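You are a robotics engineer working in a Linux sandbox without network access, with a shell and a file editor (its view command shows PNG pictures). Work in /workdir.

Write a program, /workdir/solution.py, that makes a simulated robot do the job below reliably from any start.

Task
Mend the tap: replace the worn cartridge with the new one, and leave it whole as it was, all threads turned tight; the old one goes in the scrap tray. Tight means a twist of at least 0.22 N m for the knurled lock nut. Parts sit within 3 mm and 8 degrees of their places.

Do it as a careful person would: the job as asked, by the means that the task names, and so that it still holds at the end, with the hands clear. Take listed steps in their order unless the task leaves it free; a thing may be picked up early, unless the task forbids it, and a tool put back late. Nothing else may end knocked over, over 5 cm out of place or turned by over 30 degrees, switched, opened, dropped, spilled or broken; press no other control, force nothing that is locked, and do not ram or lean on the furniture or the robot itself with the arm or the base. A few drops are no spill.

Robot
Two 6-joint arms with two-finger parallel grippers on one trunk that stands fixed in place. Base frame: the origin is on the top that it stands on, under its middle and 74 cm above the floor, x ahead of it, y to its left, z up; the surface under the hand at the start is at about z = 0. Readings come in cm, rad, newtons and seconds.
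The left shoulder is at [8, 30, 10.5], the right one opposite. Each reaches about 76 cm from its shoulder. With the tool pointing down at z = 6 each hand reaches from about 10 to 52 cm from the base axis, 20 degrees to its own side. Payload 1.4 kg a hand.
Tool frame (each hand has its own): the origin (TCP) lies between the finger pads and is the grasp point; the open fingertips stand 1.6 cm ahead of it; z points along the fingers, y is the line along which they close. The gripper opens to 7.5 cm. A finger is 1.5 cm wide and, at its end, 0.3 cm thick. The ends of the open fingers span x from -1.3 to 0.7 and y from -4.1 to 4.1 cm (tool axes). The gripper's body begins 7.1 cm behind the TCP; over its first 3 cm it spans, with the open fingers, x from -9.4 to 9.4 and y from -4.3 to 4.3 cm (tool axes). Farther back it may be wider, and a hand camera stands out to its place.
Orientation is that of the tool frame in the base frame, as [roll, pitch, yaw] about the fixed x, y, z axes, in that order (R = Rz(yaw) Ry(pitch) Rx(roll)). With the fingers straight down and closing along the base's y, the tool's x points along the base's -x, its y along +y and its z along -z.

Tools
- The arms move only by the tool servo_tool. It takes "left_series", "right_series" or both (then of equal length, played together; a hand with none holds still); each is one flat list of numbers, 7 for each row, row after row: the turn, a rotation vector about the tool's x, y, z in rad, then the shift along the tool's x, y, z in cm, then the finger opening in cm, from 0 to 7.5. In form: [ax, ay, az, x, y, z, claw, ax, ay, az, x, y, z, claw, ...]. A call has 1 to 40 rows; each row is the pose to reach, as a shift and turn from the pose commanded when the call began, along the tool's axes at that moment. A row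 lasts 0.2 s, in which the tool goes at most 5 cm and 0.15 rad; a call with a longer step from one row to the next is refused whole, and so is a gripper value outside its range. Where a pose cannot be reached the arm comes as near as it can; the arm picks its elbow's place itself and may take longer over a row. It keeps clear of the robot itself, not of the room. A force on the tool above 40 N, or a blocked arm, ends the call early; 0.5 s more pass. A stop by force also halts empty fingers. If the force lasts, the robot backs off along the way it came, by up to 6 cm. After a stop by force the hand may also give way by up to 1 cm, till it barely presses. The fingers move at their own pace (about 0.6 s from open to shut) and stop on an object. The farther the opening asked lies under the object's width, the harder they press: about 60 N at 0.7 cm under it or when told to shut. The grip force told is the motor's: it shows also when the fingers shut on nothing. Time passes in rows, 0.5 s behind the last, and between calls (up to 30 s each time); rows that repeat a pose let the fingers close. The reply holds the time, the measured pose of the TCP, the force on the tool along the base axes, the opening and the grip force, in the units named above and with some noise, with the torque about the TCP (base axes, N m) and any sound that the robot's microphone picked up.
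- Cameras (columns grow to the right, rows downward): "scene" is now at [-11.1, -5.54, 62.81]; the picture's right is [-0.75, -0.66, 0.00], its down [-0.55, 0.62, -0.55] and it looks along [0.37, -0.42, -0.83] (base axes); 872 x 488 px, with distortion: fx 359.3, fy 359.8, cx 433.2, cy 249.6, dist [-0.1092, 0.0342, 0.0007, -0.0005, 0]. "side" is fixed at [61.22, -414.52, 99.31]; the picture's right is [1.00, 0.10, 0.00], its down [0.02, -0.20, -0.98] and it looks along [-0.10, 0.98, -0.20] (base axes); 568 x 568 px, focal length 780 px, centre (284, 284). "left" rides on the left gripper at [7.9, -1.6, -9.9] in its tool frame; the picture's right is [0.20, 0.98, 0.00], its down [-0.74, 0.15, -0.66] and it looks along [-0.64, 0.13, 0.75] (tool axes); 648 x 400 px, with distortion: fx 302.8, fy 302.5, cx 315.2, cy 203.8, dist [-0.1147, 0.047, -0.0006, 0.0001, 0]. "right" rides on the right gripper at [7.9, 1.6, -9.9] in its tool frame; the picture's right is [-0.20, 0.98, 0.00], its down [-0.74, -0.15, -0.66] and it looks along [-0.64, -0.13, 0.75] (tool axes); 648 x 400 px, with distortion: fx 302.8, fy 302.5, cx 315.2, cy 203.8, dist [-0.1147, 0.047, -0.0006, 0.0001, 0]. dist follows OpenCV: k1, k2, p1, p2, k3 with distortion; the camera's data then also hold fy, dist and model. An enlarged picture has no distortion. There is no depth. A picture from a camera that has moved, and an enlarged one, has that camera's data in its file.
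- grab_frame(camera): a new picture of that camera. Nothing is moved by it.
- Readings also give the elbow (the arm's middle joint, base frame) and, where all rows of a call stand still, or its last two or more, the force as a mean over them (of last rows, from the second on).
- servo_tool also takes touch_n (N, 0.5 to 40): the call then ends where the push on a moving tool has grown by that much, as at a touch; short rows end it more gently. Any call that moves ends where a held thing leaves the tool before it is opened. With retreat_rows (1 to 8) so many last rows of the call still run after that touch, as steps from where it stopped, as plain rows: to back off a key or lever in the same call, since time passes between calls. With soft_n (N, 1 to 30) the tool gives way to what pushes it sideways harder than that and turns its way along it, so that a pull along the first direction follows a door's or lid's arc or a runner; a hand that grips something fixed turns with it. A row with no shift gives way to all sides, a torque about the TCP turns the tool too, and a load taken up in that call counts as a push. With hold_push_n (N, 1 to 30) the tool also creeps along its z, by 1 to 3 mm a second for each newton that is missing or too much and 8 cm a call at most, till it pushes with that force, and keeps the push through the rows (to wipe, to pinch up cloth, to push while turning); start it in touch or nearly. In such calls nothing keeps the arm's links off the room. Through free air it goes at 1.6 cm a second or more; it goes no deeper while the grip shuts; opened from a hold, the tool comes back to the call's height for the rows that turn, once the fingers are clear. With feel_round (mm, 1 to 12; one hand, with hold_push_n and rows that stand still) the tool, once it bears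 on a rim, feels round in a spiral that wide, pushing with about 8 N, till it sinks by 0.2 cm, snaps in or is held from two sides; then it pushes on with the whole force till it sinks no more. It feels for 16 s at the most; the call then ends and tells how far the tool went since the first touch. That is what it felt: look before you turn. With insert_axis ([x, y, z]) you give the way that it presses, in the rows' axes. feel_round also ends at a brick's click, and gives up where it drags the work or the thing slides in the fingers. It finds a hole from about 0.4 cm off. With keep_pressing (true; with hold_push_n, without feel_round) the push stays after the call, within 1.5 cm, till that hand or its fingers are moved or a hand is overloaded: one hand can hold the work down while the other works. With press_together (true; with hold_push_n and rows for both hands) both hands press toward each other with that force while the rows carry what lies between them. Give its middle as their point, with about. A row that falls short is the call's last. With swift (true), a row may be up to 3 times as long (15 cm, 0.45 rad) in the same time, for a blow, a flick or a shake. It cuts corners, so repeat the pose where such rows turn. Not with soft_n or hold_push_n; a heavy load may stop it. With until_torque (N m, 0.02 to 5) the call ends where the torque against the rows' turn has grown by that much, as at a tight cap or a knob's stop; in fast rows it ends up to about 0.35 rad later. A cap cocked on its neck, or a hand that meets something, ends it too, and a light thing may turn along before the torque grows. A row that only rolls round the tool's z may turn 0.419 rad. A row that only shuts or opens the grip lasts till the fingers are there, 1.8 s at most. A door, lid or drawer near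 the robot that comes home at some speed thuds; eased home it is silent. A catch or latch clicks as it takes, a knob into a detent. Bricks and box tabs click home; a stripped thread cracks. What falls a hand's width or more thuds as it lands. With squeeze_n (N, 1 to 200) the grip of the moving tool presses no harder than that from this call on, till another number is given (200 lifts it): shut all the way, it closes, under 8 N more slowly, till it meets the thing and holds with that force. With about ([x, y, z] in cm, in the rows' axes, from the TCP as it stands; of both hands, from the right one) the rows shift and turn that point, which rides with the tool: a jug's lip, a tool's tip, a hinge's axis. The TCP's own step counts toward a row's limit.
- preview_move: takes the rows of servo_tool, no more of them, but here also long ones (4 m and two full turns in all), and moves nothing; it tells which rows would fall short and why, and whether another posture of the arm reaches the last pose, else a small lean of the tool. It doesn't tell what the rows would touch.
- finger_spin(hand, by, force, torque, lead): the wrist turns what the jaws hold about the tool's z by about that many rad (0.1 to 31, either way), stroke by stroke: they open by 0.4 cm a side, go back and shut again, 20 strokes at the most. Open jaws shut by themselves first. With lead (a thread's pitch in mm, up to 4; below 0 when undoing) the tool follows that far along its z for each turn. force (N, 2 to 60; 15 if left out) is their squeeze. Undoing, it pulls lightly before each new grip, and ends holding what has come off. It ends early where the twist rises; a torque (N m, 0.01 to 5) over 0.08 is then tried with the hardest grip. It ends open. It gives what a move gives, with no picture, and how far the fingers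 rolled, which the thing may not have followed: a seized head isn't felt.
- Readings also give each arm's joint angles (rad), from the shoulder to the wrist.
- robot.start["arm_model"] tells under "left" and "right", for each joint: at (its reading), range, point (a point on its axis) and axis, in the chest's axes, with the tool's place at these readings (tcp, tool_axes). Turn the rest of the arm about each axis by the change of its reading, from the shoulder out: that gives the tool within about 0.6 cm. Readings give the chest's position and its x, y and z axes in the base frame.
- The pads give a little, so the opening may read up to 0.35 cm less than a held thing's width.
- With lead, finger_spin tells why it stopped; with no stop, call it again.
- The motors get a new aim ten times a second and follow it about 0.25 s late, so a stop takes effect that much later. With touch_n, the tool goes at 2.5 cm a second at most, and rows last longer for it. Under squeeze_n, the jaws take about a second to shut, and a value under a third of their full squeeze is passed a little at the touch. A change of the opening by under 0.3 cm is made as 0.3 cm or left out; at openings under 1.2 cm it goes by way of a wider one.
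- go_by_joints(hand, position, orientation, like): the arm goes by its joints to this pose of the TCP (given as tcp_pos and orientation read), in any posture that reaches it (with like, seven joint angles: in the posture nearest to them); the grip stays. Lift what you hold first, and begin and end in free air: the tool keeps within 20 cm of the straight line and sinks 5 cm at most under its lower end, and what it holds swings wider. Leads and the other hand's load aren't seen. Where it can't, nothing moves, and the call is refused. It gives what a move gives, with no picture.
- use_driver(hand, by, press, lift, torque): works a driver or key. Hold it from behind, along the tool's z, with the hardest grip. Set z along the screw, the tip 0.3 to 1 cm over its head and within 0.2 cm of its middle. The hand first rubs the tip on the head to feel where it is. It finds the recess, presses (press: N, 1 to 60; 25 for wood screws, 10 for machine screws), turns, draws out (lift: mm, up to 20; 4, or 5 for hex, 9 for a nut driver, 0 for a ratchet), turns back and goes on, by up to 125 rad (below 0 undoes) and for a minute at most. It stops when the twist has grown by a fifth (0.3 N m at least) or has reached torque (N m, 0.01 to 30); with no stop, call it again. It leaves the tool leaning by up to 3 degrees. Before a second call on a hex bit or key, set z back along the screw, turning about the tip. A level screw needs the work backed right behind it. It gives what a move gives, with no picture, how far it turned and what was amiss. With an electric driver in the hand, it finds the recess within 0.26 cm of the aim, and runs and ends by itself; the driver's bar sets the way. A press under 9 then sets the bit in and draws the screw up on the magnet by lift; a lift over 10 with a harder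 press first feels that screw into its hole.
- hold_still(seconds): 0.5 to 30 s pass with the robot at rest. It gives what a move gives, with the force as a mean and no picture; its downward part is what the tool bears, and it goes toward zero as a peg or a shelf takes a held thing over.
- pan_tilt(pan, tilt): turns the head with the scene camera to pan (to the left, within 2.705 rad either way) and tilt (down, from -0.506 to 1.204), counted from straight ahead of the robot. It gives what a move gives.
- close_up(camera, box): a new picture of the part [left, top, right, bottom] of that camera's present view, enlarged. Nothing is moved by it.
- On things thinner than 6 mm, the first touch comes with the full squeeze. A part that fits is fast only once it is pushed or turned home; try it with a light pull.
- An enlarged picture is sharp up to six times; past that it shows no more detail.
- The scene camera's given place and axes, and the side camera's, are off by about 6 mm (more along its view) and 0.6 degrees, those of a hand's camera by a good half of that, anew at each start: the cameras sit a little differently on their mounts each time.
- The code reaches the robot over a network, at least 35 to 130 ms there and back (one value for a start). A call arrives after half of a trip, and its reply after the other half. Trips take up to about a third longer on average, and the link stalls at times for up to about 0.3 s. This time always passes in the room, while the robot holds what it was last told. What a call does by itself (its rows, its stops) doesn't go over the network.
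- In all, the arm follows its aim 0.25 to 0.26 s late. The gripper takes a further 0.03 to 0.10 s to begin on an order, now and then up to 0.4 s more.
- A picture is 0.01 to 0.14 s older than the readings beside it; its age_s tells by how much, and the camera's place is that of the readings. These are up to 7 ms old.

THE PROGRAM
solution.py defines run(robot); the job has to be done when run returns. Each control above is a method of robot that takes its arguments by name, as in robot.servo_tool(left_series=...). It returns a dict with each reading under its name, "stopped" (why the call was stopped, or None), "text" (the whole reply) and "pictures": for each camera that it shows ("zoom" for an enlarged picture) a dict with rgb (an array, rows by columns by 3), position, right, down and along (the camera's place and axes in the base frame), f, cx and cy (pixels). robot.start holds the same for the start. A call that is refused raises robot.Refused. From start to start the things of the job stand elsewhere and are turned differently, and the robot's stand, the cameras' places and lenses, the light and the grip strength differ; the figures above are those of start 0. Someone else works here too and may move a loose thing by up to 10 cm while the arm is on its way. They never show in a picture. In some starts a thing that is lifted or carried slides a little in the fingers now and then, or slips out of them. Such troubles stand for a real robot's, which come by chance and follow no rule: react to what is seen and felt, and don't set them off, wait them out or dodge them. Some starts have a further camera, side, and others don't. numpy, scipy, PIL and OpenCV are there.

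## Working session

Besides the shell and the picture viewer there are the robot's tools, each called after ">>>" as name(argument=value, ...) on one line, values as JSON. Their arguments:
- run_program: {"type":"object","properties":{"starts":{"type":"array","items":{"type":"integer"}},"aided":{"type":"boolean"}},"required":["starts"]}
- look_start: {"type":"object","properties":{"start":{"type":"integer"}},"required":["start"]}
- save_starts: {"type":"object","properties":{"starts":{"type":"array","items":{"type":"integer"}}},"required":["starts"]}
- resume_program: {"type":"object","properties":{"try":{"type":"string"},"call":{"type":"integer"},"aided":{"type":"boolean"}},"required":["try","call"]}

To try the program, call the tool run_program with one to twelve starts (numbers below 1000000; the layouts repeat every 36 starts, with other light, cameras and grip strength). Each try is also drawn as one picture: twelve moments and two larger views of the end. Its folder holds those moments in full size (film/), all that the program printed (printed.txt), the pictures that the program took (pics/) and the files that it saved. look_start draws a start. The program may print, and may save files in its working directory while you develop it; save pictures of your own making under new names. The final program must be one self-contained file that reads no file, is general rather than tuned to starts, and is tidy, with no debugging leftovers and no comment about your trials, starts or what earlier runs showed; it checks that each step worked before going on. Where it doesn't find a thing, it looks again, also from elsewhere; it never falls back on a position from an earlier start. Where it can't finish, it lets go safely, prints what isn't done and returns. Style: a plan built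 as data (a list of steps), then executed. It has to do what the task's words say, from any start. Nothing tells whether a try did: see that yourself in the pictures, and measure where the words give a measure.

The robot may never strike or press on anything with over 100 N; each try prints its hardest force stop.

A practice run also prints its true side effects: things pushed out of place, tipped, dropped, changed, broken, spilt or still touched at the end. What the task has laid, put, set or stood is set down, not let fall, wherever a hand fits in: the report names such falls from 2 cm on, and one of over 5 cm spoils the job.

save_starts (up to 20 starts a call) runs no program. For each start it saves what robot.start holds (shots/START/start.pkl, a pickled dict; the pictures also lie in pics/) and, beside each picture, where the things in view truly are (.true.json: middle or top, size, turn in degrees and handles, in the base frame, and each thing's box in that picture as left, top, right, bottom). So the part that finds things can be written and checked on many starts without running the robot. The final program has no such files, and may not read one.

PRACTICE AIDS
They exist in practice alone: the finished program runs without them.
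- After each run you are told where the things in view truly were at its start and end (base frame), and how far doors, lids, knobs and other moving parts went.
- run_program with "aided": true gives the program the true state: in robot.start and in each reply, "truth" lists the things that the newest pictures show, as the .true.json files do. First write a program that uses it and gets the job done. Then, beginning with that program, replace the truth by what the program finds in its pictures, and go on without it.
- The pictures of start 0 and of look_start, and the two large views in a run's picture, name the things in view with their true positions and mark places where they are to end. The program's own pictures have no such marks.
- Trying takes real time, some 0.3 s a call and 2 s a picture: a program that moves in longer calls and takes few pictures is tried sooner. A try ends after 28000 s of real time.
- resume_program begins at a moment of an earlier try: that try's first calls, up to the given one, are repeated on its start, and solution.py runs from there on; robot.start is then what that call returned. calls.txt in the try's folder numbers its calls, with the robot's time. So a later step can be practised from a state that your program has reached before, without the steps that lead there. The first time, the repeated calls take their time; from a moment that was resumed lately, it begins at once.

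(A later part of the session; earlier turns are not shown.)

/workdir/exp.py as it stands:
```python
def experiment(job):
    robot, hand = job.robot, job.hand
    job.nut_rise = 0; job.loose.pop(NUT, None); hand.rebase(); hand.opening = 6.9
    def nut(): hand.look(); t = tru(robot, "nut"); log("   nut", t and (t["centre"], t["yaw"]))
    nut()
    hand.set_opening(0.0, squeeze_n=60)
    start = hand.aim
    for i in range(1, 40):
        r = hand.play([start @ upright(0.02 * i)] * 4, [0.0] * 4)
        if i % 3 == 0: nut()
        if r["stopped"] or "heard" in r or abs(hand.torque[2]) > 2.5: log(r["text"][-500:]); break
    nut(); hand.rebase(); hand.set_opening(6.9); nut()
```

```bash
cd /workdir && ls && ls src && wc -l src/*.py && cat mk.sh && cat devrun.py && cat dev.py
```

```text
__pycache__
ba.py
dev.py
deveye.py
devlib.py
devrun.py
exp.py
kin.py
last.sh
mk.sh
mont.py
off.py
off2.py
pba.py
pics
runs
shots
shots.py
solution.py
src
src_v1
start0
summ.py
t1.py
t10.py
t11.py
t2.py
t3.py
t4.py
t5.py
t6.py
t7.py
t8.py
t9.py
view
a_geom.py
b_parts.py
c_see.py
d_scene.py
e_hand.py
f_job.py
  269 src/a_geom.py
   87 src/b_parts.py
  197 src/c_see.py
  172 src/d_scene.py
  198 src/e_hand.py
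  647 src/f_job.py
 1570 total
# usage: sh mk.sh [final|exp|dev [last step [state file]]]
case "$1" in
 final) cat src/*.py > solution.py;;
 exp) cat src/*.py dev.py exp.py > solution.py;;
 rexp) cat src/*.py dev.py devrun.py exp.py > solution.py; echo "RESUME = '$(base64 -w0 $2)'" >> solution.py;;
 *) cat src/*.py dev.py devrun.py > solution.py; echo "LAST = ${2:-99}" >> solution.py
    if [ -n "$3" ]; then echo "RESUME = '$(base64 -w0 $3)'" >> solution.py; else echo "RESUME = None" >> solution.py; fi;;
esac
python3 -m py_compile solution.py && wc -l solution.py
import traceback, io, base64
_fit_part = fit_part
def fit_part(shot, part, guess, axes, spreads, screens, reach=0.6):
    t = time.process_time(); fit = _fit_part(shot, part, guess, axes, spreads, screens, reach); n = SPY[0].n
    H = JOB[0].hand or JOB[0].hands[1]
    d = guess.twist_to(fit.pose); loc = H.tool.inv() @ fit.pose; w = REF[0].inv() @ fit.pose
    log(f"   fit#{n} {part.name} sup {fit.support:.2f} tap", w.p, f"yaw {np.degrees(w.yaw):.1f} tilt {np.degrees(w.tilt):.1f} | tool", loc.p, np.degrees(loc.R[:2, 2]).round(1), f"moved {np.linalg.norm(d[3:]):.2f} cpu {time.process_time() - t:.1f}")
    im = np.clip(255 * (shot.image[:, :, ::-1] / 255) ** .8, 0, 255).astype(np.uint8)
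    for u in shot.project(fit.pose @ seen_outline(shot, part.solid, fit.pose, screens)[0]): cv2.circle(im, (int(u[0] * 16), int(u[1] * 16)), 18, (0, 255, 0), -1, cv2.LINE_AA, 4)
    cv2.imwrite(f"fit_{n:03d}.jpg", im)
    pickle.dump((n, {k: v for k, v in vars(shot).items() if k not in ("image", "pose")}, (shot.pose.R, shot.pose.p), part.name, (guess.R, guess.p), axes, spreads, (H.tool.R, H.tool.p), H.width, (REF[0].R, REF[0].p), len(screens), reach), open(f"fit_{n:03d}.pkl", "wb"))
    return fit
_sight = Hand.sight_tap
def sight_tap(self, tap, reach=1.0):
    REF[0] = tap; before = self.tool; s = _sight(self, tap, reach); d = before.twist_to(self.tool)
    log(f"   see#{SPY[0].n}", s is not None, np.degrees(d[:3]), d[3:], *(("dq", np.degrees(self.offsets), self.foot, self.mount.p) if len(self.views) < 4 else ()))
    return s
Hand.sight_tap = sight_tap
SPY = [None]; JOB = [None]
NAMED = {k: v for k, v in globals().items() if (isinstance(v, type) and v.__module__ == __name__) or isinstance(v, Part)}
NAMED.update(Fit=Fit, Block=Block)
class Saver(pickle.Pickler):
    def persistent_id(s, o): return "robot" if isinstance(o, Spy) else next((k for k, v in NAMED.items() if v is o), None)
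class Loader(pickle.Unpickler):
    def persistent_load(s, k): return SPY[0] if k == "robot" else NAMED[k]
def run(robot):
    robot = SPY[0] = Spy(robot); t0 = time.time(); first = 0
    if RESUME:
        first, robot.n, job = Loader(io.BytesIO(base64.b64decode(RESUME))).load(); REF[0] = job.tap
        for h in job.hands:
            if "right_tcp_pos" in robot.start: h.take_readings(robot.start)
        if "time" in robot.start: robot.t = robot.start["time"]
    else: job = Job(robot)
    JOB[0] = job; HANDS.update({h.side: h for h in job.hands})
    try:
        if 'experiment' in globals(): return experiment(job)
        for i, (what, action, *args) in list(enumerate(PLAN))[first:]:
            Saver(open(f"state_{i:02d}_{robot.n}.pkl", "wb")).dump((i, robot.n, job))
            for attempt in range(4):
                log("==", i, what, attempt, f"call {robot.n} real {time.time() - t0:.0f}")
                try: action(job, *args); break
                except Trouble as e: log("!! TROUBLE", e); print("trouble:", what, e)
            else: print("GAVE UP", what); return
            for t in robot.truth:
                if "centre" in t and args and args[0].name.split()[-1] in t["name"] and "carton" not in t["name"]: log("   TRUTH", t["name"], t["centre"], t["yaw"], t.get("tilt"), t.get("foot_top_z"))
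            if i >= LAST: return
    except Exception:
        log(traceback.format_exc()); print(traceback.format_exc()[-700:])


# ================================================================ DEV ONLY
import pickle, time
np.set_printoptions(precision=2, suppress=True, linewidth=220)
LOGF = open("log.txt", "w")
def log(*a): print(*a, file=LOGF, flush=True)
class Spy:
    def __init__(s, robot): s.r = robot; s.start = robot.start; s.Refused = robot.Refused; s.n = 0; s.last = robot.start; s.truth = robot.start.get("truth", []); s.t = 0; s.places = {}
    def __getattr__(s, name):
        def call(**kw):
            r = getattr(s.r, name)(**kw); s.n += 1
            if "truth" in r:
                s.truth = r["truth"]
                for t in s.truth:
                    if "centre" in t:
                        old = s.places.get(t["name"]); s.places[t["name"]] = t["centre"]; held = JOB[0] and JOB[0].held
                        if old is not None and np.linalg.norm(np.subtract(old, t["centre"])) > 0.5 and not (held and held.name.split()[-1] in t["name"]):
                            log(f"   MOVED#{s.n}", t["name"], old, "->", t["centre"], t["yaw"], t.get("tilt"))
            if "right_tcp_pos" in r: s.last = r; s.t = r["time"]
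            if name == "servo_tool":
                h = "left" if "left_series" in kw else "right"; H = HANDS.get(h)
                ex = {k: v for k, v in r.items() if not k.startswith(("left_", "right_", "chest", "head ", "time", "text", "pictures", "stopped", "truth")) and "joints allow" not in k and "stops so far" not in k}
                if H: keep = H.heard; H.take_readings(r); H.heard = keep
                T = REF[0].inv() @ H.tool
                log(f"{s.n} t{r['time']:.0f} n{len(kw[h+'_series'])//7}", T.p, f"yaw{T.yaw:.2f}", "tilt", np.degrees(T.R[:2, 2]).round(1), "F", np.round(r[h + "_wrist_force"], 1), "Tz", r[h + "_ft_torque"][2], "w", r[h + "_gripper_width"], r[h + "_finger_force"],
                    {k: v for k, v in kw.items() if "series" not in k} or "", (r["stopped"] or "").replace("stopped in ", "").replace("(right hand)", "").replace("the force on the tool changed by as much as was asked", "TOUCH")[:170], str(ex)[:200] if ex else "")
            return r
        return call
HANDS = {}; REF = [Pose()]
def tru(robot, name):
    return next((t for t in robot.truth if name in t["name"] and "centre" in t), None)
```

```bash
cd /workdir && cat src/f_job.py
```

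```text
# ---------------------------------------------------------------- the job

SQUEEZE = 45
TIGHT = 0.6                 # N m as read; the wrist's own friction makes up about 0.15 of it
CARRY_HEIGHT = 8.6
REACH = 43
STANDING = [0.02, 0.02, 0.3, 2, 2, 1]
IN_FINGERS = [0.015, 0.1, 0.3, 0.5, 0.05, 0.5]
ON_TAP = [0.06, 0.06, 0.2, 0.2, 0.15, 0.4]


class Trouble(Exception):
    """A step didn't work; it may be tried again."""


class Job:
    """What is known of the bench, and the steps of the repair."""

    def __init__(self, robot):
        self.robot = robot
        self.hands = [Hand(robot, side) for side in ("left", "right")]
        self.homes = {hand: hand.tool for hand in self.hands}
        self.hand = self.fitter = self.tap = self.tray = self.scene_gain = None
        self.fitted = {part: part.seat for part in (WORN, NUT, RING, DOME, LEVER)}
        self.loose = {}
        self.held = self.in_hand = None
        self.bare = np.zeros(BENCH_GRID.shape[:2], bool)
        self.low = self.bare.copy()
        self.clutter = np.zeros((0, 3))

    # Knowing the bench

    def scene(self):
        picture = self.robot.grab_frame(camera="scene")["pictures"]["scene"]
        if self.scene_gain is None:
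            self.scene_gain = white_balance(Shot(picture))
        return Shot(picture, self.scene_gain)

    def scene_views(self):
        """Pictures of the scene camera, with the head turned this way and that and the arm elsewhere."""
        for again in (False, True):
            if again and self.hand:
                self.withdraw()
            for pan in (0.0, -0.6, 0.6):
                self.robot.pan_tilt(pan=pan, tilt=1.05)
                yield self.scene()

    def survey(self):
        """Finds the tap, calibrates the nearer hand on it, and maps the bench."""
        for first in self.scene_views():
            self.tap = find_tap(first)
            if self.tap:
                break
        else:
            raise Trouble("the tap isn't to be seen")
        self.spot_cartridge(first)
        self.fitter = min(self.hands, key=lambda hand: hand.polar(self.tap.p)[1])
        self.use(self.fitter)
        shots = [first, self.scene()]
        self.tray = find_tray(shots)
        if NEW not in self.loose:
            self.spot_cartridge(shots[1])
        for shot in shots:
            self.bare |= from_above(shot, coloured(shot.image, "bench"), 0) > 0.5
        ground = np.dstack([BENCH_GRID, np.zeros(self.bare.shape)])
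        for height in np.arange(0, 14, 1.5):
            beside, above = gaps(ground + (first.pose.p - ground) * height / first.pose.p[2], self.blocks())
            self.low |= ((beside < 2) & (above < 1.5)).any(axis=0)

    def spot_cartridge(self, shot):
        """Looks for the new cartridge in the scene camera's present view."""
        for place in blue_things(shot)[:4]:
            zoom = close_up(self.robot, "scene", shot, surroundings(NEW, upright(0, place), 3))
            fit = fit_part(zoom, NEW, upright(0, place), np.eye(3), STANDING, [], reach=1.6)
            if fit.support > 0.45 and right_colour(zoom, NEW, fit.pose):
                self.loose[NEW] = upright(fit.pose.yaw, zoom.at_height(zoom.project(fit.pose.p), 0)[0])
                return True
        return False

    def blocks(self, but=None):
        """The known things on the bench, as upright blocks."""
        tap = self.tap
        blocks = [Block(tap, (4.6, 12.4), 1.0), Block(tap, (2.0, 9.2), 3.8), Block(tap, (2.8, 2.8), BODY_TOP),
                  Block(tap @ upright(0, (-4, 0, 0)), (3.0, 1.3), 4.5)]
        if self.tray:
            blocks.append(Block(self.tray, (6.8, 6.5), TRAY[2]))
        placed = {part: self.on_axis(height) for part, height in self.fitted.items()} | self.loose
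        return blocks + [block for part, pose in placed.items() if part is not but for block in blocks_of(part, pose)]

    def robot_blocks(self):
        """The head's pole, the arms' feet and the idle hand."""
        posts = [(0, 0)] + [hand.chain.points[0, :2] for hand in self.hands]
        return ([Block(upright(0, (*post, 0)), (5, 5), 40) for post in posts]
                + [Block(upright(hand.tool.yaw, hand.tool.p), (10, 7), 40) for hand in self.hands if hand is not self.hand])

    def on_axis(self, height):
        return self.tap.shifted(height * UP)

    def see_clutter(self, shot, around, part, pose):
        """Notes the points round a place that aren't bare bench in the hand's picture, the part aside."""
        near = np.linalg.norm(BENCH_GRID - around[:2], axis=-1) < 6.0
        ground = np.c_[BENCH_GRID[near], np.full(near.sum(), around[2])]
        pixels = shot.project(ground)
        taken = shot.within(pixels, 2) & ~coloured(sample(shot.image, pixels), "bench")
        for place, solid in (self.hand.fingers(), (pose, part.solid)):
            for side in ((1, 0, 0), (-1, 0, 0), (0, 1, 0), (0, -1, 0), (0, 0, 0)):
                points = place.inv() @ (ground[taken] + 0.8 * np.array(side))
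                taken[taken] = ~solid.hides(points, place.inv() @ shot.pose.p, reach=28)
        self.clutter = ground[taken]

    # Moving about

    def use(self, hand):
        """Makes this the working hand; the first time, it is calibrated on the tap."""
        if self.hand not in (None, hand):
            self.withdraw()
        self.hand = hand
        bearing, distance = hand.polar(self.tap.p)
        middle = self.tap.p - max(distance - 29, 0) * rot(bearing * UP)[:, 0]
        for turn, beyond in ((0, 4.5), (0.6, 2), (-0.6, 0), (0, -2.5), (0.3, 4.5), (-0.3, 2)):
            if len(hand.views) >= 3:
                return
            yaw = self.view_yaw() + turn
            self.travel(pointing_down(yaw, middle + rot(yaw * UP) @ (beyond, 0, 16.5)), margin=1.2, opening=7.5)
            if hand.mount_seen or hand.find_mount():
                hand.sight_tap(self.tap, 1.5 if hand.views else 4.5)
        if len(hand.views) < 2:
            raise Trouble("the hand's camera doesn't find the tap")

    def hand_for(self, point, preferred):
        """The preferred hand if it reaches the point, else the nearer one."""
        return min(self.hands, key=lambda hand: (hand is not preferred or hand.polar(point)[1] > REACH, hand.polar(point)[1]))

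    def view_yaw(self):
        """The tool's yaw at which its camera sees the tap's board broadside."""
        bearing = self.hand.polar(self.tap.p)[0]
        return bearing + 0.9 * wrap(self.tap.yaw - bearing, np.pi)

    def load_points(self):
        points = hand_points(self.hand.width)
        return np.vstack([points, self.in_hand @ part_points(self.held)]) if self.held else points

    def travel(self, goal, margin=0.9, opening=None):
        """Goes to goal in an arc round the arm's foot, above everything on the way."""
        hand, start = self.hand, self.hand.tool
        ends = []
        for pose in (start, goal):
            bearing, distance = hand.polar(pose.p)
            lean = rotvec(pose.R @ pointing_down(pose.yaw, pose.p).R.T)
            ends.append(np.r_[bearing, distance, wrap(pose.yaw - bearing), lean])
        foot = start.p[:2] - ends[0][1] * rot(ends[0][0] * UP)[:2, 0]
        way = np.linalg.norm(goal.p[:2] - start.p[:2]) + 9 * abs(ends[1][2] - ends[0][2])
        points, path, heights = self.load_points(), [], []
        for bearing, distance, swivel, *lean in np.linspace(*ends, int(way / 1.2) + 2):
            pose = pointing_down(bearing + swivel, (*(foot + distance * rot(bearing * UP)[:2, 0]), 0))
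            path.append(pose.nudged(np.r_[lean, 0, 0, 0]))
            beside, above = gaps(path[-1] @ points, self.blocks())
            floor = CARRY_HEIGHT - (path[-1] @ points)[:, 2].min() if way > 3 else min(start.p[2], goal.p[2])
            heights.append(max(floor, margin - above[beside < 1.6].min(initial=99)))
        heights = np.maximum(heights, np.linspace(start.p[2], goal.p[2], len(path)))
        heights = maximum_filter1d(heights, 3)
        heights = np.minimum(np.maximum.accumulate(heights), np.maximum.accumulate(heights[::-1])[::-1])
        poses = [pose.shifted(z * UP) for pose, z in zip(path, heights)] + [goal]
        if self.check(hand.follow(poses, opening, turn=0.14)):
            raise Trouble("the hand met something on its way")

    def move(self, goal, **options):
        """A straight move. Returns whether a touch or a torque ended it early."""
        return self.check(self.hand.go(goal, **options))

    def check(self, reply):
        if self.held and not self.grips(self.held):
            lost, self.held = self.held, None
            self.loose[lost] = upright((self.hand.tool @ self.in_hand).yaw, self.hand.tool.p * [1, 1, 0])
            raise Trouble(f"the {lost.name} slipped out of the fingers")
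        return bool(reply["stopped"])

    def sink(self, goal, heights, touch=11):
        """Lowers the tool by stages to these heights over goal. Returns whether it met nothing.

        The joints' friction sets the tool off to one side as it sinks; each stage steers against that."""
        for height in heights:
            self.hand.take_up_lag()
            if self.move(goal.shifted(height * UP), step=0.4, touch_n=touch, hold=0):
                return False
        return True

    def rise_to(self, height):
        tool = self.hand.tool
        self.move(tool.shifted(max(height - tool.p[2], 0) * UP), step=0.8)

    def sight(self):
        shot = self.hand.sight_tap(self.tap) or self.hand.sight_tap(self.tap, 3)
        if shot is None:
            raise Trouble("the hand's camera has lost the tap")
        return shot

    def withdraw(self):
        self.travel(self.homes[self.hand], opening=None if self.held else 7.5)

    # Gripping

    @staticmethod
    def grasp_at(part, pose, yaw):
        return pointing_down(yaw, pose.p + part.grip * UP)

    def grips(self, part):
        return -0.55 < self.hand.width - part.width < 0.3

    def shut_on(self, part, squeeze=SQUEEZE):
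        self.hand.set_opening(0.0, squeeze_n=squeeze)
        if not self.grips(part):
            self.hand.set_opening(part.opening)
            raise Trouble(f"the fingers missed the {part.name}")

    def hold(self, part, pose):
        self.held, self.in_hand = part, self.hand.tool.inv() @ pose
        self.loose.pop(part, None)
        self.fitted.pop(part, None)

    def held_pose(self):
        return self.hand.tool @ self.in_hand

    def let_go(self):
        part, self.held = self.held, None
        self.hand.set_opening(part.opening)

    def close_fit(self, shot, part, guesses, axes, spreads, screens=()):
        """Fits the part in a close-up, from one guess after another till one of them is borne out."""
        zoom = self.hand.zoom(shot, np.vstack([surroundings(part, guess, 0.7) for guess in guesses]))
        fits = []
        for guess in guesses:
            fits.append(fit_part(zoom, part, guess, axes, spreads, [self.hand.fingers(), *screens], 0.7))
            if fits[-1].support > 0.7:
                break
        return max(fits, key=lambda fit: fit.support)

    def measure_held(self, shot=None):
        """Measures how the held part sits between the fingers. Returns whether it sits about straight."""
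        shot = shot or self.hand.look()
        tool = self.hand.tool
        centred = Pose(self.in_hand.R, self.in_hand.p * [1, 0, 1])
        guesses = [tool @ Pose(rot((0, pitch, 0)), UP) @ Pose(p=-UP) @ centred for pitch in (0, 0.15, -0.15, 0.35, -0.35)]
        fit = self.close_fit(shot, self.held, guesses, tool.R, IN_FINGERS)
        if fit.support < 0.4:
            return False
        self.in_hand = tool.inv() @ fit.pose
        return -self.in_hand.R[2, 2] > np.cos(0.13)

    def tool_for(self, pose, yaw):
        """The tool's pose that puts the held part at pose; of its like turns, the one nearest to yaw."""
        spare = wrap(yaw - (pose @ self.in_hand.inv()).yaw)
        spare = 0.0 if self.held is LEVER else spare - wrap(spare, np.pi) if self.held.keyed else spare
        return pose @ upright(spare) @ self.in_hand.inv()

    def fetch(self, part, hand=None):
        """Gets the part into a hand's fingers from wherever it is, by way of the other hand if need be."""
        if self.held is not part:
            if part in self.loose and np.linalg.norm(self.loose[part].p - self.tap.p) < 4:
                self.on_tap(part)
            if part in self.fitted:
                self.take_off(part)
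            else:
                self.pick_up(part, hand or self.hand)
        if hand not in (None, self.hand):
            self.put_aside(part, hand)
            self.pick_up(part, hand)

    # Taking parts off the tap

    def over_tap(self, opening):
        self.use(self.fitter)
        top = max([STEM_TOP] + [height + part.height for part, height in self.fitted.items()])
        self.travel(pointing_down(self.view_yaw(), self.tap.p + (top + 2.5) * UP), opening=opening)
        return self.sight()

    def on_tap(self, part):
        """Looks whether the part is on the tap, notes its height, and returns how it lies against its seat."""
        self.loose.pop(part, None)
        self.fitted.setdefault(part, part.seat)
        screens = [(self.tap, TAP_BODY)] if part.keyed else [(self.on_axis(NEW.seat), CARTRIDGE_BODY)] * (part is not LEVER)
        guesses = [self.on_axis(height) for height in np.arange(part.seat, part.entry + 0.5, 0.9)]
        fit = self.close_fit(self.over_tap(7.5), part, guesses, self.tap.R, ON_TAP, screens)
        if fit.support < 0.55:
            del self.fitted[part]
            self.loose[part] = self.tap
            return None
        self.fitted[part] = max(fit.pose.p[2], part.seat)
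        return self.on_axis(part.seat).inv() @ fit.pose

    def take_off(self, part):
        """Grips the part on the tap and lifts it clear; the nut is unscrewed first."""
        if part not in self.fitted:
            return
        self.over_tap(part.opening)
        grasp = self.grasp_at(part, self.on_axis(self.fitted[part]), self.view_yaw())
        if not self.sink(grasp, (self.hand.tool.p[2] - grasp.p[2] - 1, 1.0, 0.4, 0.0)):
            self.rise_to(STEM_TOP + 2.5)
            raise Trouble(f"the fingers met something on their way to the {part.name}")
        if part is NUT:
            grasp = self.unscrew()
        else:
            self.shut_on(part)
        lift = part.clear + 1.0 - self.fitted[part]
        self.hold(part, self.on_axis(self.fitted[part]))
        if self.move(grasp.shifted(0.9 * UP), step=0.15, hold=0) or self.move(grasp.shifted(lift * UP), step=0.5, touch_n=20):
            self.leave_on_tap()
            raise Trouble(f"the {part.name} doesn't come off")

    def stroke_ends(self):
        """The lowest and the highest yaw that the wrist can hold at the nut."""
        yaws = [yaw for yaw in self.hand.polar(self.tap.p)[0] + np.arange(-2.3, 2.3, 0.05)
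                if self.hand.reaches(self.grasp_at(NUT, self.on_axis(NUT.seat), yaw))]
        return min(yaws) + 0.1, max(yaws) - 0.1
< truncated lines 317-353 >
... # Putting parts down

    def free_spots(self, part, hands):
        """Poses of the tool for standing the held part on bare bench within the hands' reach, the best first."""
        ground = np.c_[BENCH_GRID[::3, ::3].reshape(-1, 2), np.zeros(BENCH_GRID[::3, ::3].size // 2)]
        room = distance_transform_edt(self.bare) * CELL
        headroom = distance_transform_edt(self.bare | self.low) * CELL
        ground = np.array([point for point in ground[room[cell_of(ground)] > part.radius + 1.5]
                           if all(17 < hand.polar(point)[1] < 40 for hand in hands)]).reshape(-1, 3)
        own, gripper = self.in_hand @ part_points(part), hand_points(part.opening)
        spots = []
        for point in ground:
            bearing, distance = self.hand.polar(point)
            swivels = np.array([0.0, -0.6, 0.6, -1.2, 1.2])
            tools = [pointing_down(bearing + swivel, point + part.grip * UP) for swivel in swivels]
            parts, grippers = (np.array([tool @ points for tool in tools]) for points in (own, gripper))
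            gap = np.min([clearance(parts, self.blocks()) - 1.5, room[cell_of(parts)].min(axis=1) - 0.5,
                          clearance(grippers, self.blocks() + self.robot_blocks()),
                          headroom[cell_of(grippers)].min(axis=1) + 1], axis=0)
            cost = (np.linalg.norm(point - self.tap.p) + 2 * abs(swivels) + 5 * np.maximum(3.5 - gap, 0)
                    + 1.5 * max(distance - 33, 0))
            spots += [(c, tool) for c, tool, g in zip(cost, tools, gap) if g > 1.2]
        return [tool for _, tool in sorted(spots, key=lambda spot: spot[0])]

    def stand(self, point, yaw):
        """Lowers the held part onto the surface at point till it bears, lets go and rises."""
        part = self.held
        goal = self.tool_for(upright(self.held_pose().yaw - self.hand.tool.yaw + yaw, point), yaw)
        if self.in_hand.R[2, 2] > -np.cos(0.3):
            goal = pointing_down(yaw, goal.p)
        if self.move(goal.shifted(1.7 * UP), step=0.5, touch_n=11, hold=0):
            self.rise_to(CARRY_HEIGHT + part.grip)
            raise Trouble(f"something is in the way of the {part.name}")
        for _ in range(4):
            before = self.hand.tool.p[2]
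            self.move(goal.shifted(-1.2 * UP), step=0.15, touch_n=6, hold=0)
            if self.hand.tool.p[2] > before - 0.2:
                break
        pose = self.held_pose()
        self.loose[part] = upright(pose.yaw, pose.p)
        self.let_go()
        self.rise_to(self.hover(part, yaw).p[2])

    def hover(self, part, yaw):
        return pointing_down(yaw, self.loose[part].p + max(part.height + 2.8, 7.5) * UP)

    def put_aside(self, part, taker=None):
        """Stands the part on a free spot of the bench, within the taker's reach too."""
        self.fetch(part)
        for _ in range(5):
            spot = next((tool for tool in self.free_spots(part, {self.hand, taker or self.fitter})
                         if self.hand.reaches(tool)), None)
            if spot is None:
                break
            point = spot.p * [1, 1, 0]
            self.travel(spot.shifted(CARRY_HEIGHT * UP))
            shot = self.hand.look()
            self.measure_held(shot)
            self.see_clutter(shot, point, part, self.held_pose())
            near = self.clutter[np.linalg.norm(self.clutter - point, axis=1) < 5]
            if len(near) * CELL ** 2 < 3 and np.linalg.norm(self.hand.tool.p[:2] - point[:2]) < 1.5:
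                self.stand(point, spot.yaw)
                return self.locate(part)
            self.bare[cell_of(np.vstack([near, point]))] = False
        raise Trouble(f"there is no room for the {part.name}")

    def discard(self, part):
        """Stands the part in the scrap tray."""
        for _ in range(4):
            self.tray = self.tray or next(filter(None, (find_tray([shot]) for shot in self.scene_views())), None)
            if self.tray is None:
                raise Trouble("the scrap tray isn't to be seen")
            self.fetch(part, self.hand_for(self.tray.p, self.hand))
            aim = self.tray.p
            yaw = self.best_yaw(part, upright(0, aim + TRAY_FLOOR * UP))
            self.travel(self.grasp_at(part, upright(0, aim + 5 * UP), yaw))
            shot = self.hand.look()
            self.tray = find_tray([shot])
            if self.tray and np.linalg.norm(self.tray.p - aim) < 1.8:
                self.measure_held(shot)
                self.stand(self.tray.p + TRAY_FLOOR * UP, yaw)
                self.locate(part)
                if np.all(np.abs(self.tray.inv() @ self.loose[part].p)[:2] < TRAY[:2] - 1.5):
                    return
        raise Trouble(f"the {part.name} doesn't get into the scrap tray")

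    # Picking parts up

    def best_yaw(self, part, pose):
        """The tool's yaw for a part at pose: clear of other things, and handy for fitting it."""
        hand, bearing = self.hand, self.hand.polar(pose.p)[0]
        headroom = distance_transform_edt(self.bare | self.low) * CELL
        blocks = self.blocks(but=part) + self.robot_blocks()
        options = []
        for yaw in bearing + np.arange(-1.9, 1.91, 0.1):
            tool = self.grasp_at(part, pose, yaw)
            points = tool @ hand_points(part.opening)
            tips = points[points[:, 2] < pose.p[2] + 3]
            room = np.linalg.norm((tips[:, None] - self.clutter)[..., :2], axis=-1)
            cost = 3 * max(1.5 - clearance(points, blocks), 0) + 3 * np.mean(headroom[cell_of(points)] < 1)
            cost += min(0.15 * np.sum(room < 0.8), 4) + 0.15 * abs(yaw - bearing) + 0.3 * abs(wrap(yaw - hand.tool.yaw))
            fitting = wrap(self.tap.yaw + yaw - pose.yaw - self.view_yaw(), np.pi if part.keyed else 2 * np.pi)
            cost += abs(fitting) * (3 if part is LEVER else 1.5 if part is NEW else 0.5 * (part in (RING, DOME)))
            if hand.reaches(tool, lean=0.06):
                options.append((cost, yaw))
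        if not options:
            raise Trouble(f"the place of the {part.name} is out of reach")
        return min(options)[1]

    def find_standing(self, part, reach):
        """Looks from where the hand is for the part at its last known place, then within reach of that."""
        shot, known = self.hand.look(), self.loose[part]

        def guesses():
            if shot.within(shot.project(known.p), 20):
                yield known
            if reach:
                yield from standing_guesses(shot, part, known.p * [1, 1, 0], reach, [self.hand.fingers()])

        for guess in guesses():
            fit = self.close_fit(shot, part, [guess], np.eye(3), STANDING)
            if fit.support > 0.5 and fit.pose.tilt < 0.12 and right_colour(shot, part, fit.pose):
                self.loose[part] = upright(fit.pose.yaw if part.keyed or part.dots else known.yaw, fit.pose.p)
                self.see_clutter(shot, fit.pose.p, part, fit.pose)
                return True
        return False

    def locate(self, part):
        """Finds the loose part with the hand's camera, from other places too."""
        if self.find_standing(part, 13):
            return
        known, yaw = self.loose[part].p * [1, 1, 0], self.hand.tool.yaw
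        for offset in ((-7, 0, 14), (-4, 9, 14), (-4, -9, 14), (6, 0, 14), (-14, 0, 14)):
            view = pointing_down(yaw, known + rot(yaw * UP) @ offset)
            if self.hand.reaches(view, lean=0.25) and clearance(view @ hand_points(7.5), self.robot_blocks()) > 0:
                self.travel(view, opening=7.5)
                if self.find_standing(part, 20):
                    return
        if not (part is NEW and any(self.spot_cartridge(shot) for shot in self.scene_views())):
            raise Trouble(f"the {part.name} isn't to be found")

    def pick_up(self, part, preferred):
        """Takes the part from the bench."""
        if part not in self.loose and not any(self.spot_cartridge(shot) for shot in self.scene_views()):
            raise Trouble(f"the {part.name} isn't to be seen")
        for _ in range(5):
            self.use(self.hand_for(self.loose[part].p, preferred))
            self.travel(self.hover(part, self.best_yaw(part, self.loose[part])), opening=part.opening)
            self.locate(part)
            yaw = self.best_yaw(part, self.loose[part])
            if np.linalg.norm(self.hand.tool.twist_to(self.hover(part, yaw)) * [0, 0, 4, 1, 1, 0]) < 1.6:
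                break
        else:
            raise Trouble(f"the {part.name} keeps moving")
        grasp = self.grasp_at(part, self.loose[part], yaw)
        self.move(self.hover(part, yaw), opening=part.opening, hold=0)
        if not (self.sink(grasp, (self.hand.tool.p[2] - grasp.p[2] - 1, 1.0)) and self.find_standing(part, 0)):
            self.rise_to(self.hover(part, yaw).p[2])
            raise Trouble(f"the {part.name} isn't between the fingers")
        grasp = self.grasp_at(part, self.loose[part], yaw)
        if not self.sink(grasp, (0.45, 0.05), touch=8) and self.hand.tool.p[2] > grasp.p[2] + 0.35:
            self.rise_to(self.hover(part, yaw).p[2])
            raise Trouble(f"the fingers met something beside the {part.name}")
        self.shut_on(part)
        self.hold(part, self.loose[part])
        self.rise_to(grasp.p[2] + 1.5)
        self.measure_held()

    # Fitting parts

    def line_up(self):
        """Measures tap and part afresh. Returns the tool's pose at the entry, or None if the part is askew."""
        if self.measure_held(self.sight()):
            return self.tool_for(self.on_axis(self.held.entry), self.view_yaw())

    def lower_on(self, part, rest):
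        """Brings the part over the tap and lowers it till it bears, with its foot at about the height rest."""
        above = part.clear - part.entry
        for _ in range(5):
            self.fetch(part, self.fitter)
            goal = self.tool_for(self.on_axis(part.entry), self.view_yaw())
            self.travel(goal.shifted((above + 2.0) * UP))
            self.sink(goal, (above + 1.3,))
            goal = self.line_up()
            if goal and above:
                goal = self.sink(goal, (above + 0.7, above + 0.2, 1.2)) and self.line_up()
            if goal and self.hover_at_entry(goal):
                self.move(goal.shifted((rest - part.entry - 0.4) * UP), step=0.15, touch_n=9, hold=0)
                if self.held_pose().p[2] < rest + 0.25:
                    return
            self.rise_to(part.clear + part.grip + 1.5)
            if goal is None:
                self.put_aside(part)
        raise Trouble(f"the {part.name} doesn't go on")

    def hover_at_entry(self, goal):
        """Sinks till the part is about to enter, anew if it comes out off the axis."""
        for again in range(4):
            if again:
                self.move(goal.shifted(1.3 * UP), step=0.5, hold=0)
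                self.move(goal.shifted(0.8 * UP), step=0.4, hold=0)
            if not self.sink(goal, (0.8, 0.5, 0.25)[bool(again):]):
                return False
            if np.linalg.norm((self.held_pose().p - self.tap.p)[:2]) < 0.08:
                break
        return True

    def leave_on_tap(self):
        self.fitted[self.held] = max(self.held_pose().p[2], self.held.seat)
        self.let_go()

    def confirm(self, part):
        """Rises and checks that the part sits in its place."""
        self.rise_to(max(self.fitted[part] + part.height, STEM_TOP) + 2.5)
        seen = self.on_tap(part)
        if (seen is None or np.linalg.norm(seen.p) > (0.12 if part is NUT else 0.22) or seen.tilt > 0.08
                or (part is LEVER and abs(seen.yaw) > 0.1)):
            raise Trouble(f"the {part.name} doesn't sit right")
        self.fitted[part] = part.seat

    def put_on(self, part):
        self.lower_on(part, part.seat)
        self.leave_on_tap()
        self.confirm(part)

    def snap_on(self, part):
        """Sets the part on the tap and presses it home, harder if it isn't heard to snap."""
        self.hand.heard = ""
        self.lower_on(part, part.seat + 0.25)
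        for push in (20, 26, 32):
            self.hand.rebase()
            self.move(self.hand.tool.shifted(-1.0 * UP), step=0.1, touch_n=push)
            if "snap" in self.hand.heard:
                break
        self.leave_on_tap()
        self.confirm(part)

    def screw_on(self, part):
        """Sets the nut on its thread, runs it down with a light grip and tightens it."""
        self.lower_on(part, part.seat + THREAD_LENGTH)
        self.leave_on_tap()
        self.fitted[part] = part.seat + THREAD_LENGTH
        low, high = self.stroke_ends()
        for _ in range(12):
            self.regrip_nut(high, 15)
            drop = min((high - low) / (2 * np.pi) * THREAD_PITCH, self.fitted[part] - part.seat)
            stopped = self.roll(low, -drop - 0.15, until_torque=0.25)
            self.fitted[part] -= drop * min((high - self.wrist_yaw()) / (high - low), 1)
            if stopped and self.tighten():
                return self.confirm(part)
        self.hand.set_opening(part.opening)
        raise Trouble("the lock nut doesn't get tight")

    def tighten(self):
        """Twists the nut by small steps till the wrist, standing still, reads the torque for tight."""
        self.regrip_nut(self.hand.polar(self.tap.p)[0], 60)
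        start, readings = self.hand.aim, [0.0]
        for step in range(1, 19):
            self.hand.play([start @ upright(0.03 * step)] * 4, [0.0] * 4)
            readings.append(self.hand.twist)
            if min(readings[-2:]) > TIGHT - 0.1 and readings[-1] > TIGHT:
                break
        self.hand.play([self.hand.aim @ upright(-0.06)] * 2, [0.0] * 2)
        self.hand.set_opening(NUT.opening)
        return readings[-1] > TIGHT

    def give_up(self):
        """Sets down what is held and takes the hand away, as far as that can be done."""
        for action, arguments in ((self.put_aside, [self.held]), (self.withdraw, [])):
            try:
                if self.hand and all(arguments):
                    action(*arguments)
            except (Trouble, self.robot.Refused):
                pass


PLAN = [
    ("find the tap", Job.survey),
    ("pull off the lever", Job.take_off, LEVER),
    ("put the lever aside", Job.put_aside, LEVER),
    ("pull off the dome", Job.take_off, DOME),
    ("put the dome aside", Job.put_aside, DOME),
    ("lift off the red ring", Job.take_off, RING),
    ("put the red ring aside", Job.put_aside, RING),
    ("unscrew the lock nut", Job.take_off, NUT),
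    ("put the lock nut aside", Job.put_aside, NUT),
    ("draw out the worn cartridge", Job.take_off, WORN),
    ("put the worn cartridge in the scrap tray", Job.discard, WORN),
    ("put in the new cartridge", Job.put_on, NEW),
    ("screw the lock nut tight", Job.screw_on, NUT),
    ("put on the red ring", Job.put_on, RING),
    ("press on the dome", Job.snap_on, DOME),
    ("press on the lever", Job.snap_on, LEVER),
    ("take the hand away", Job.withdraw),
]
```

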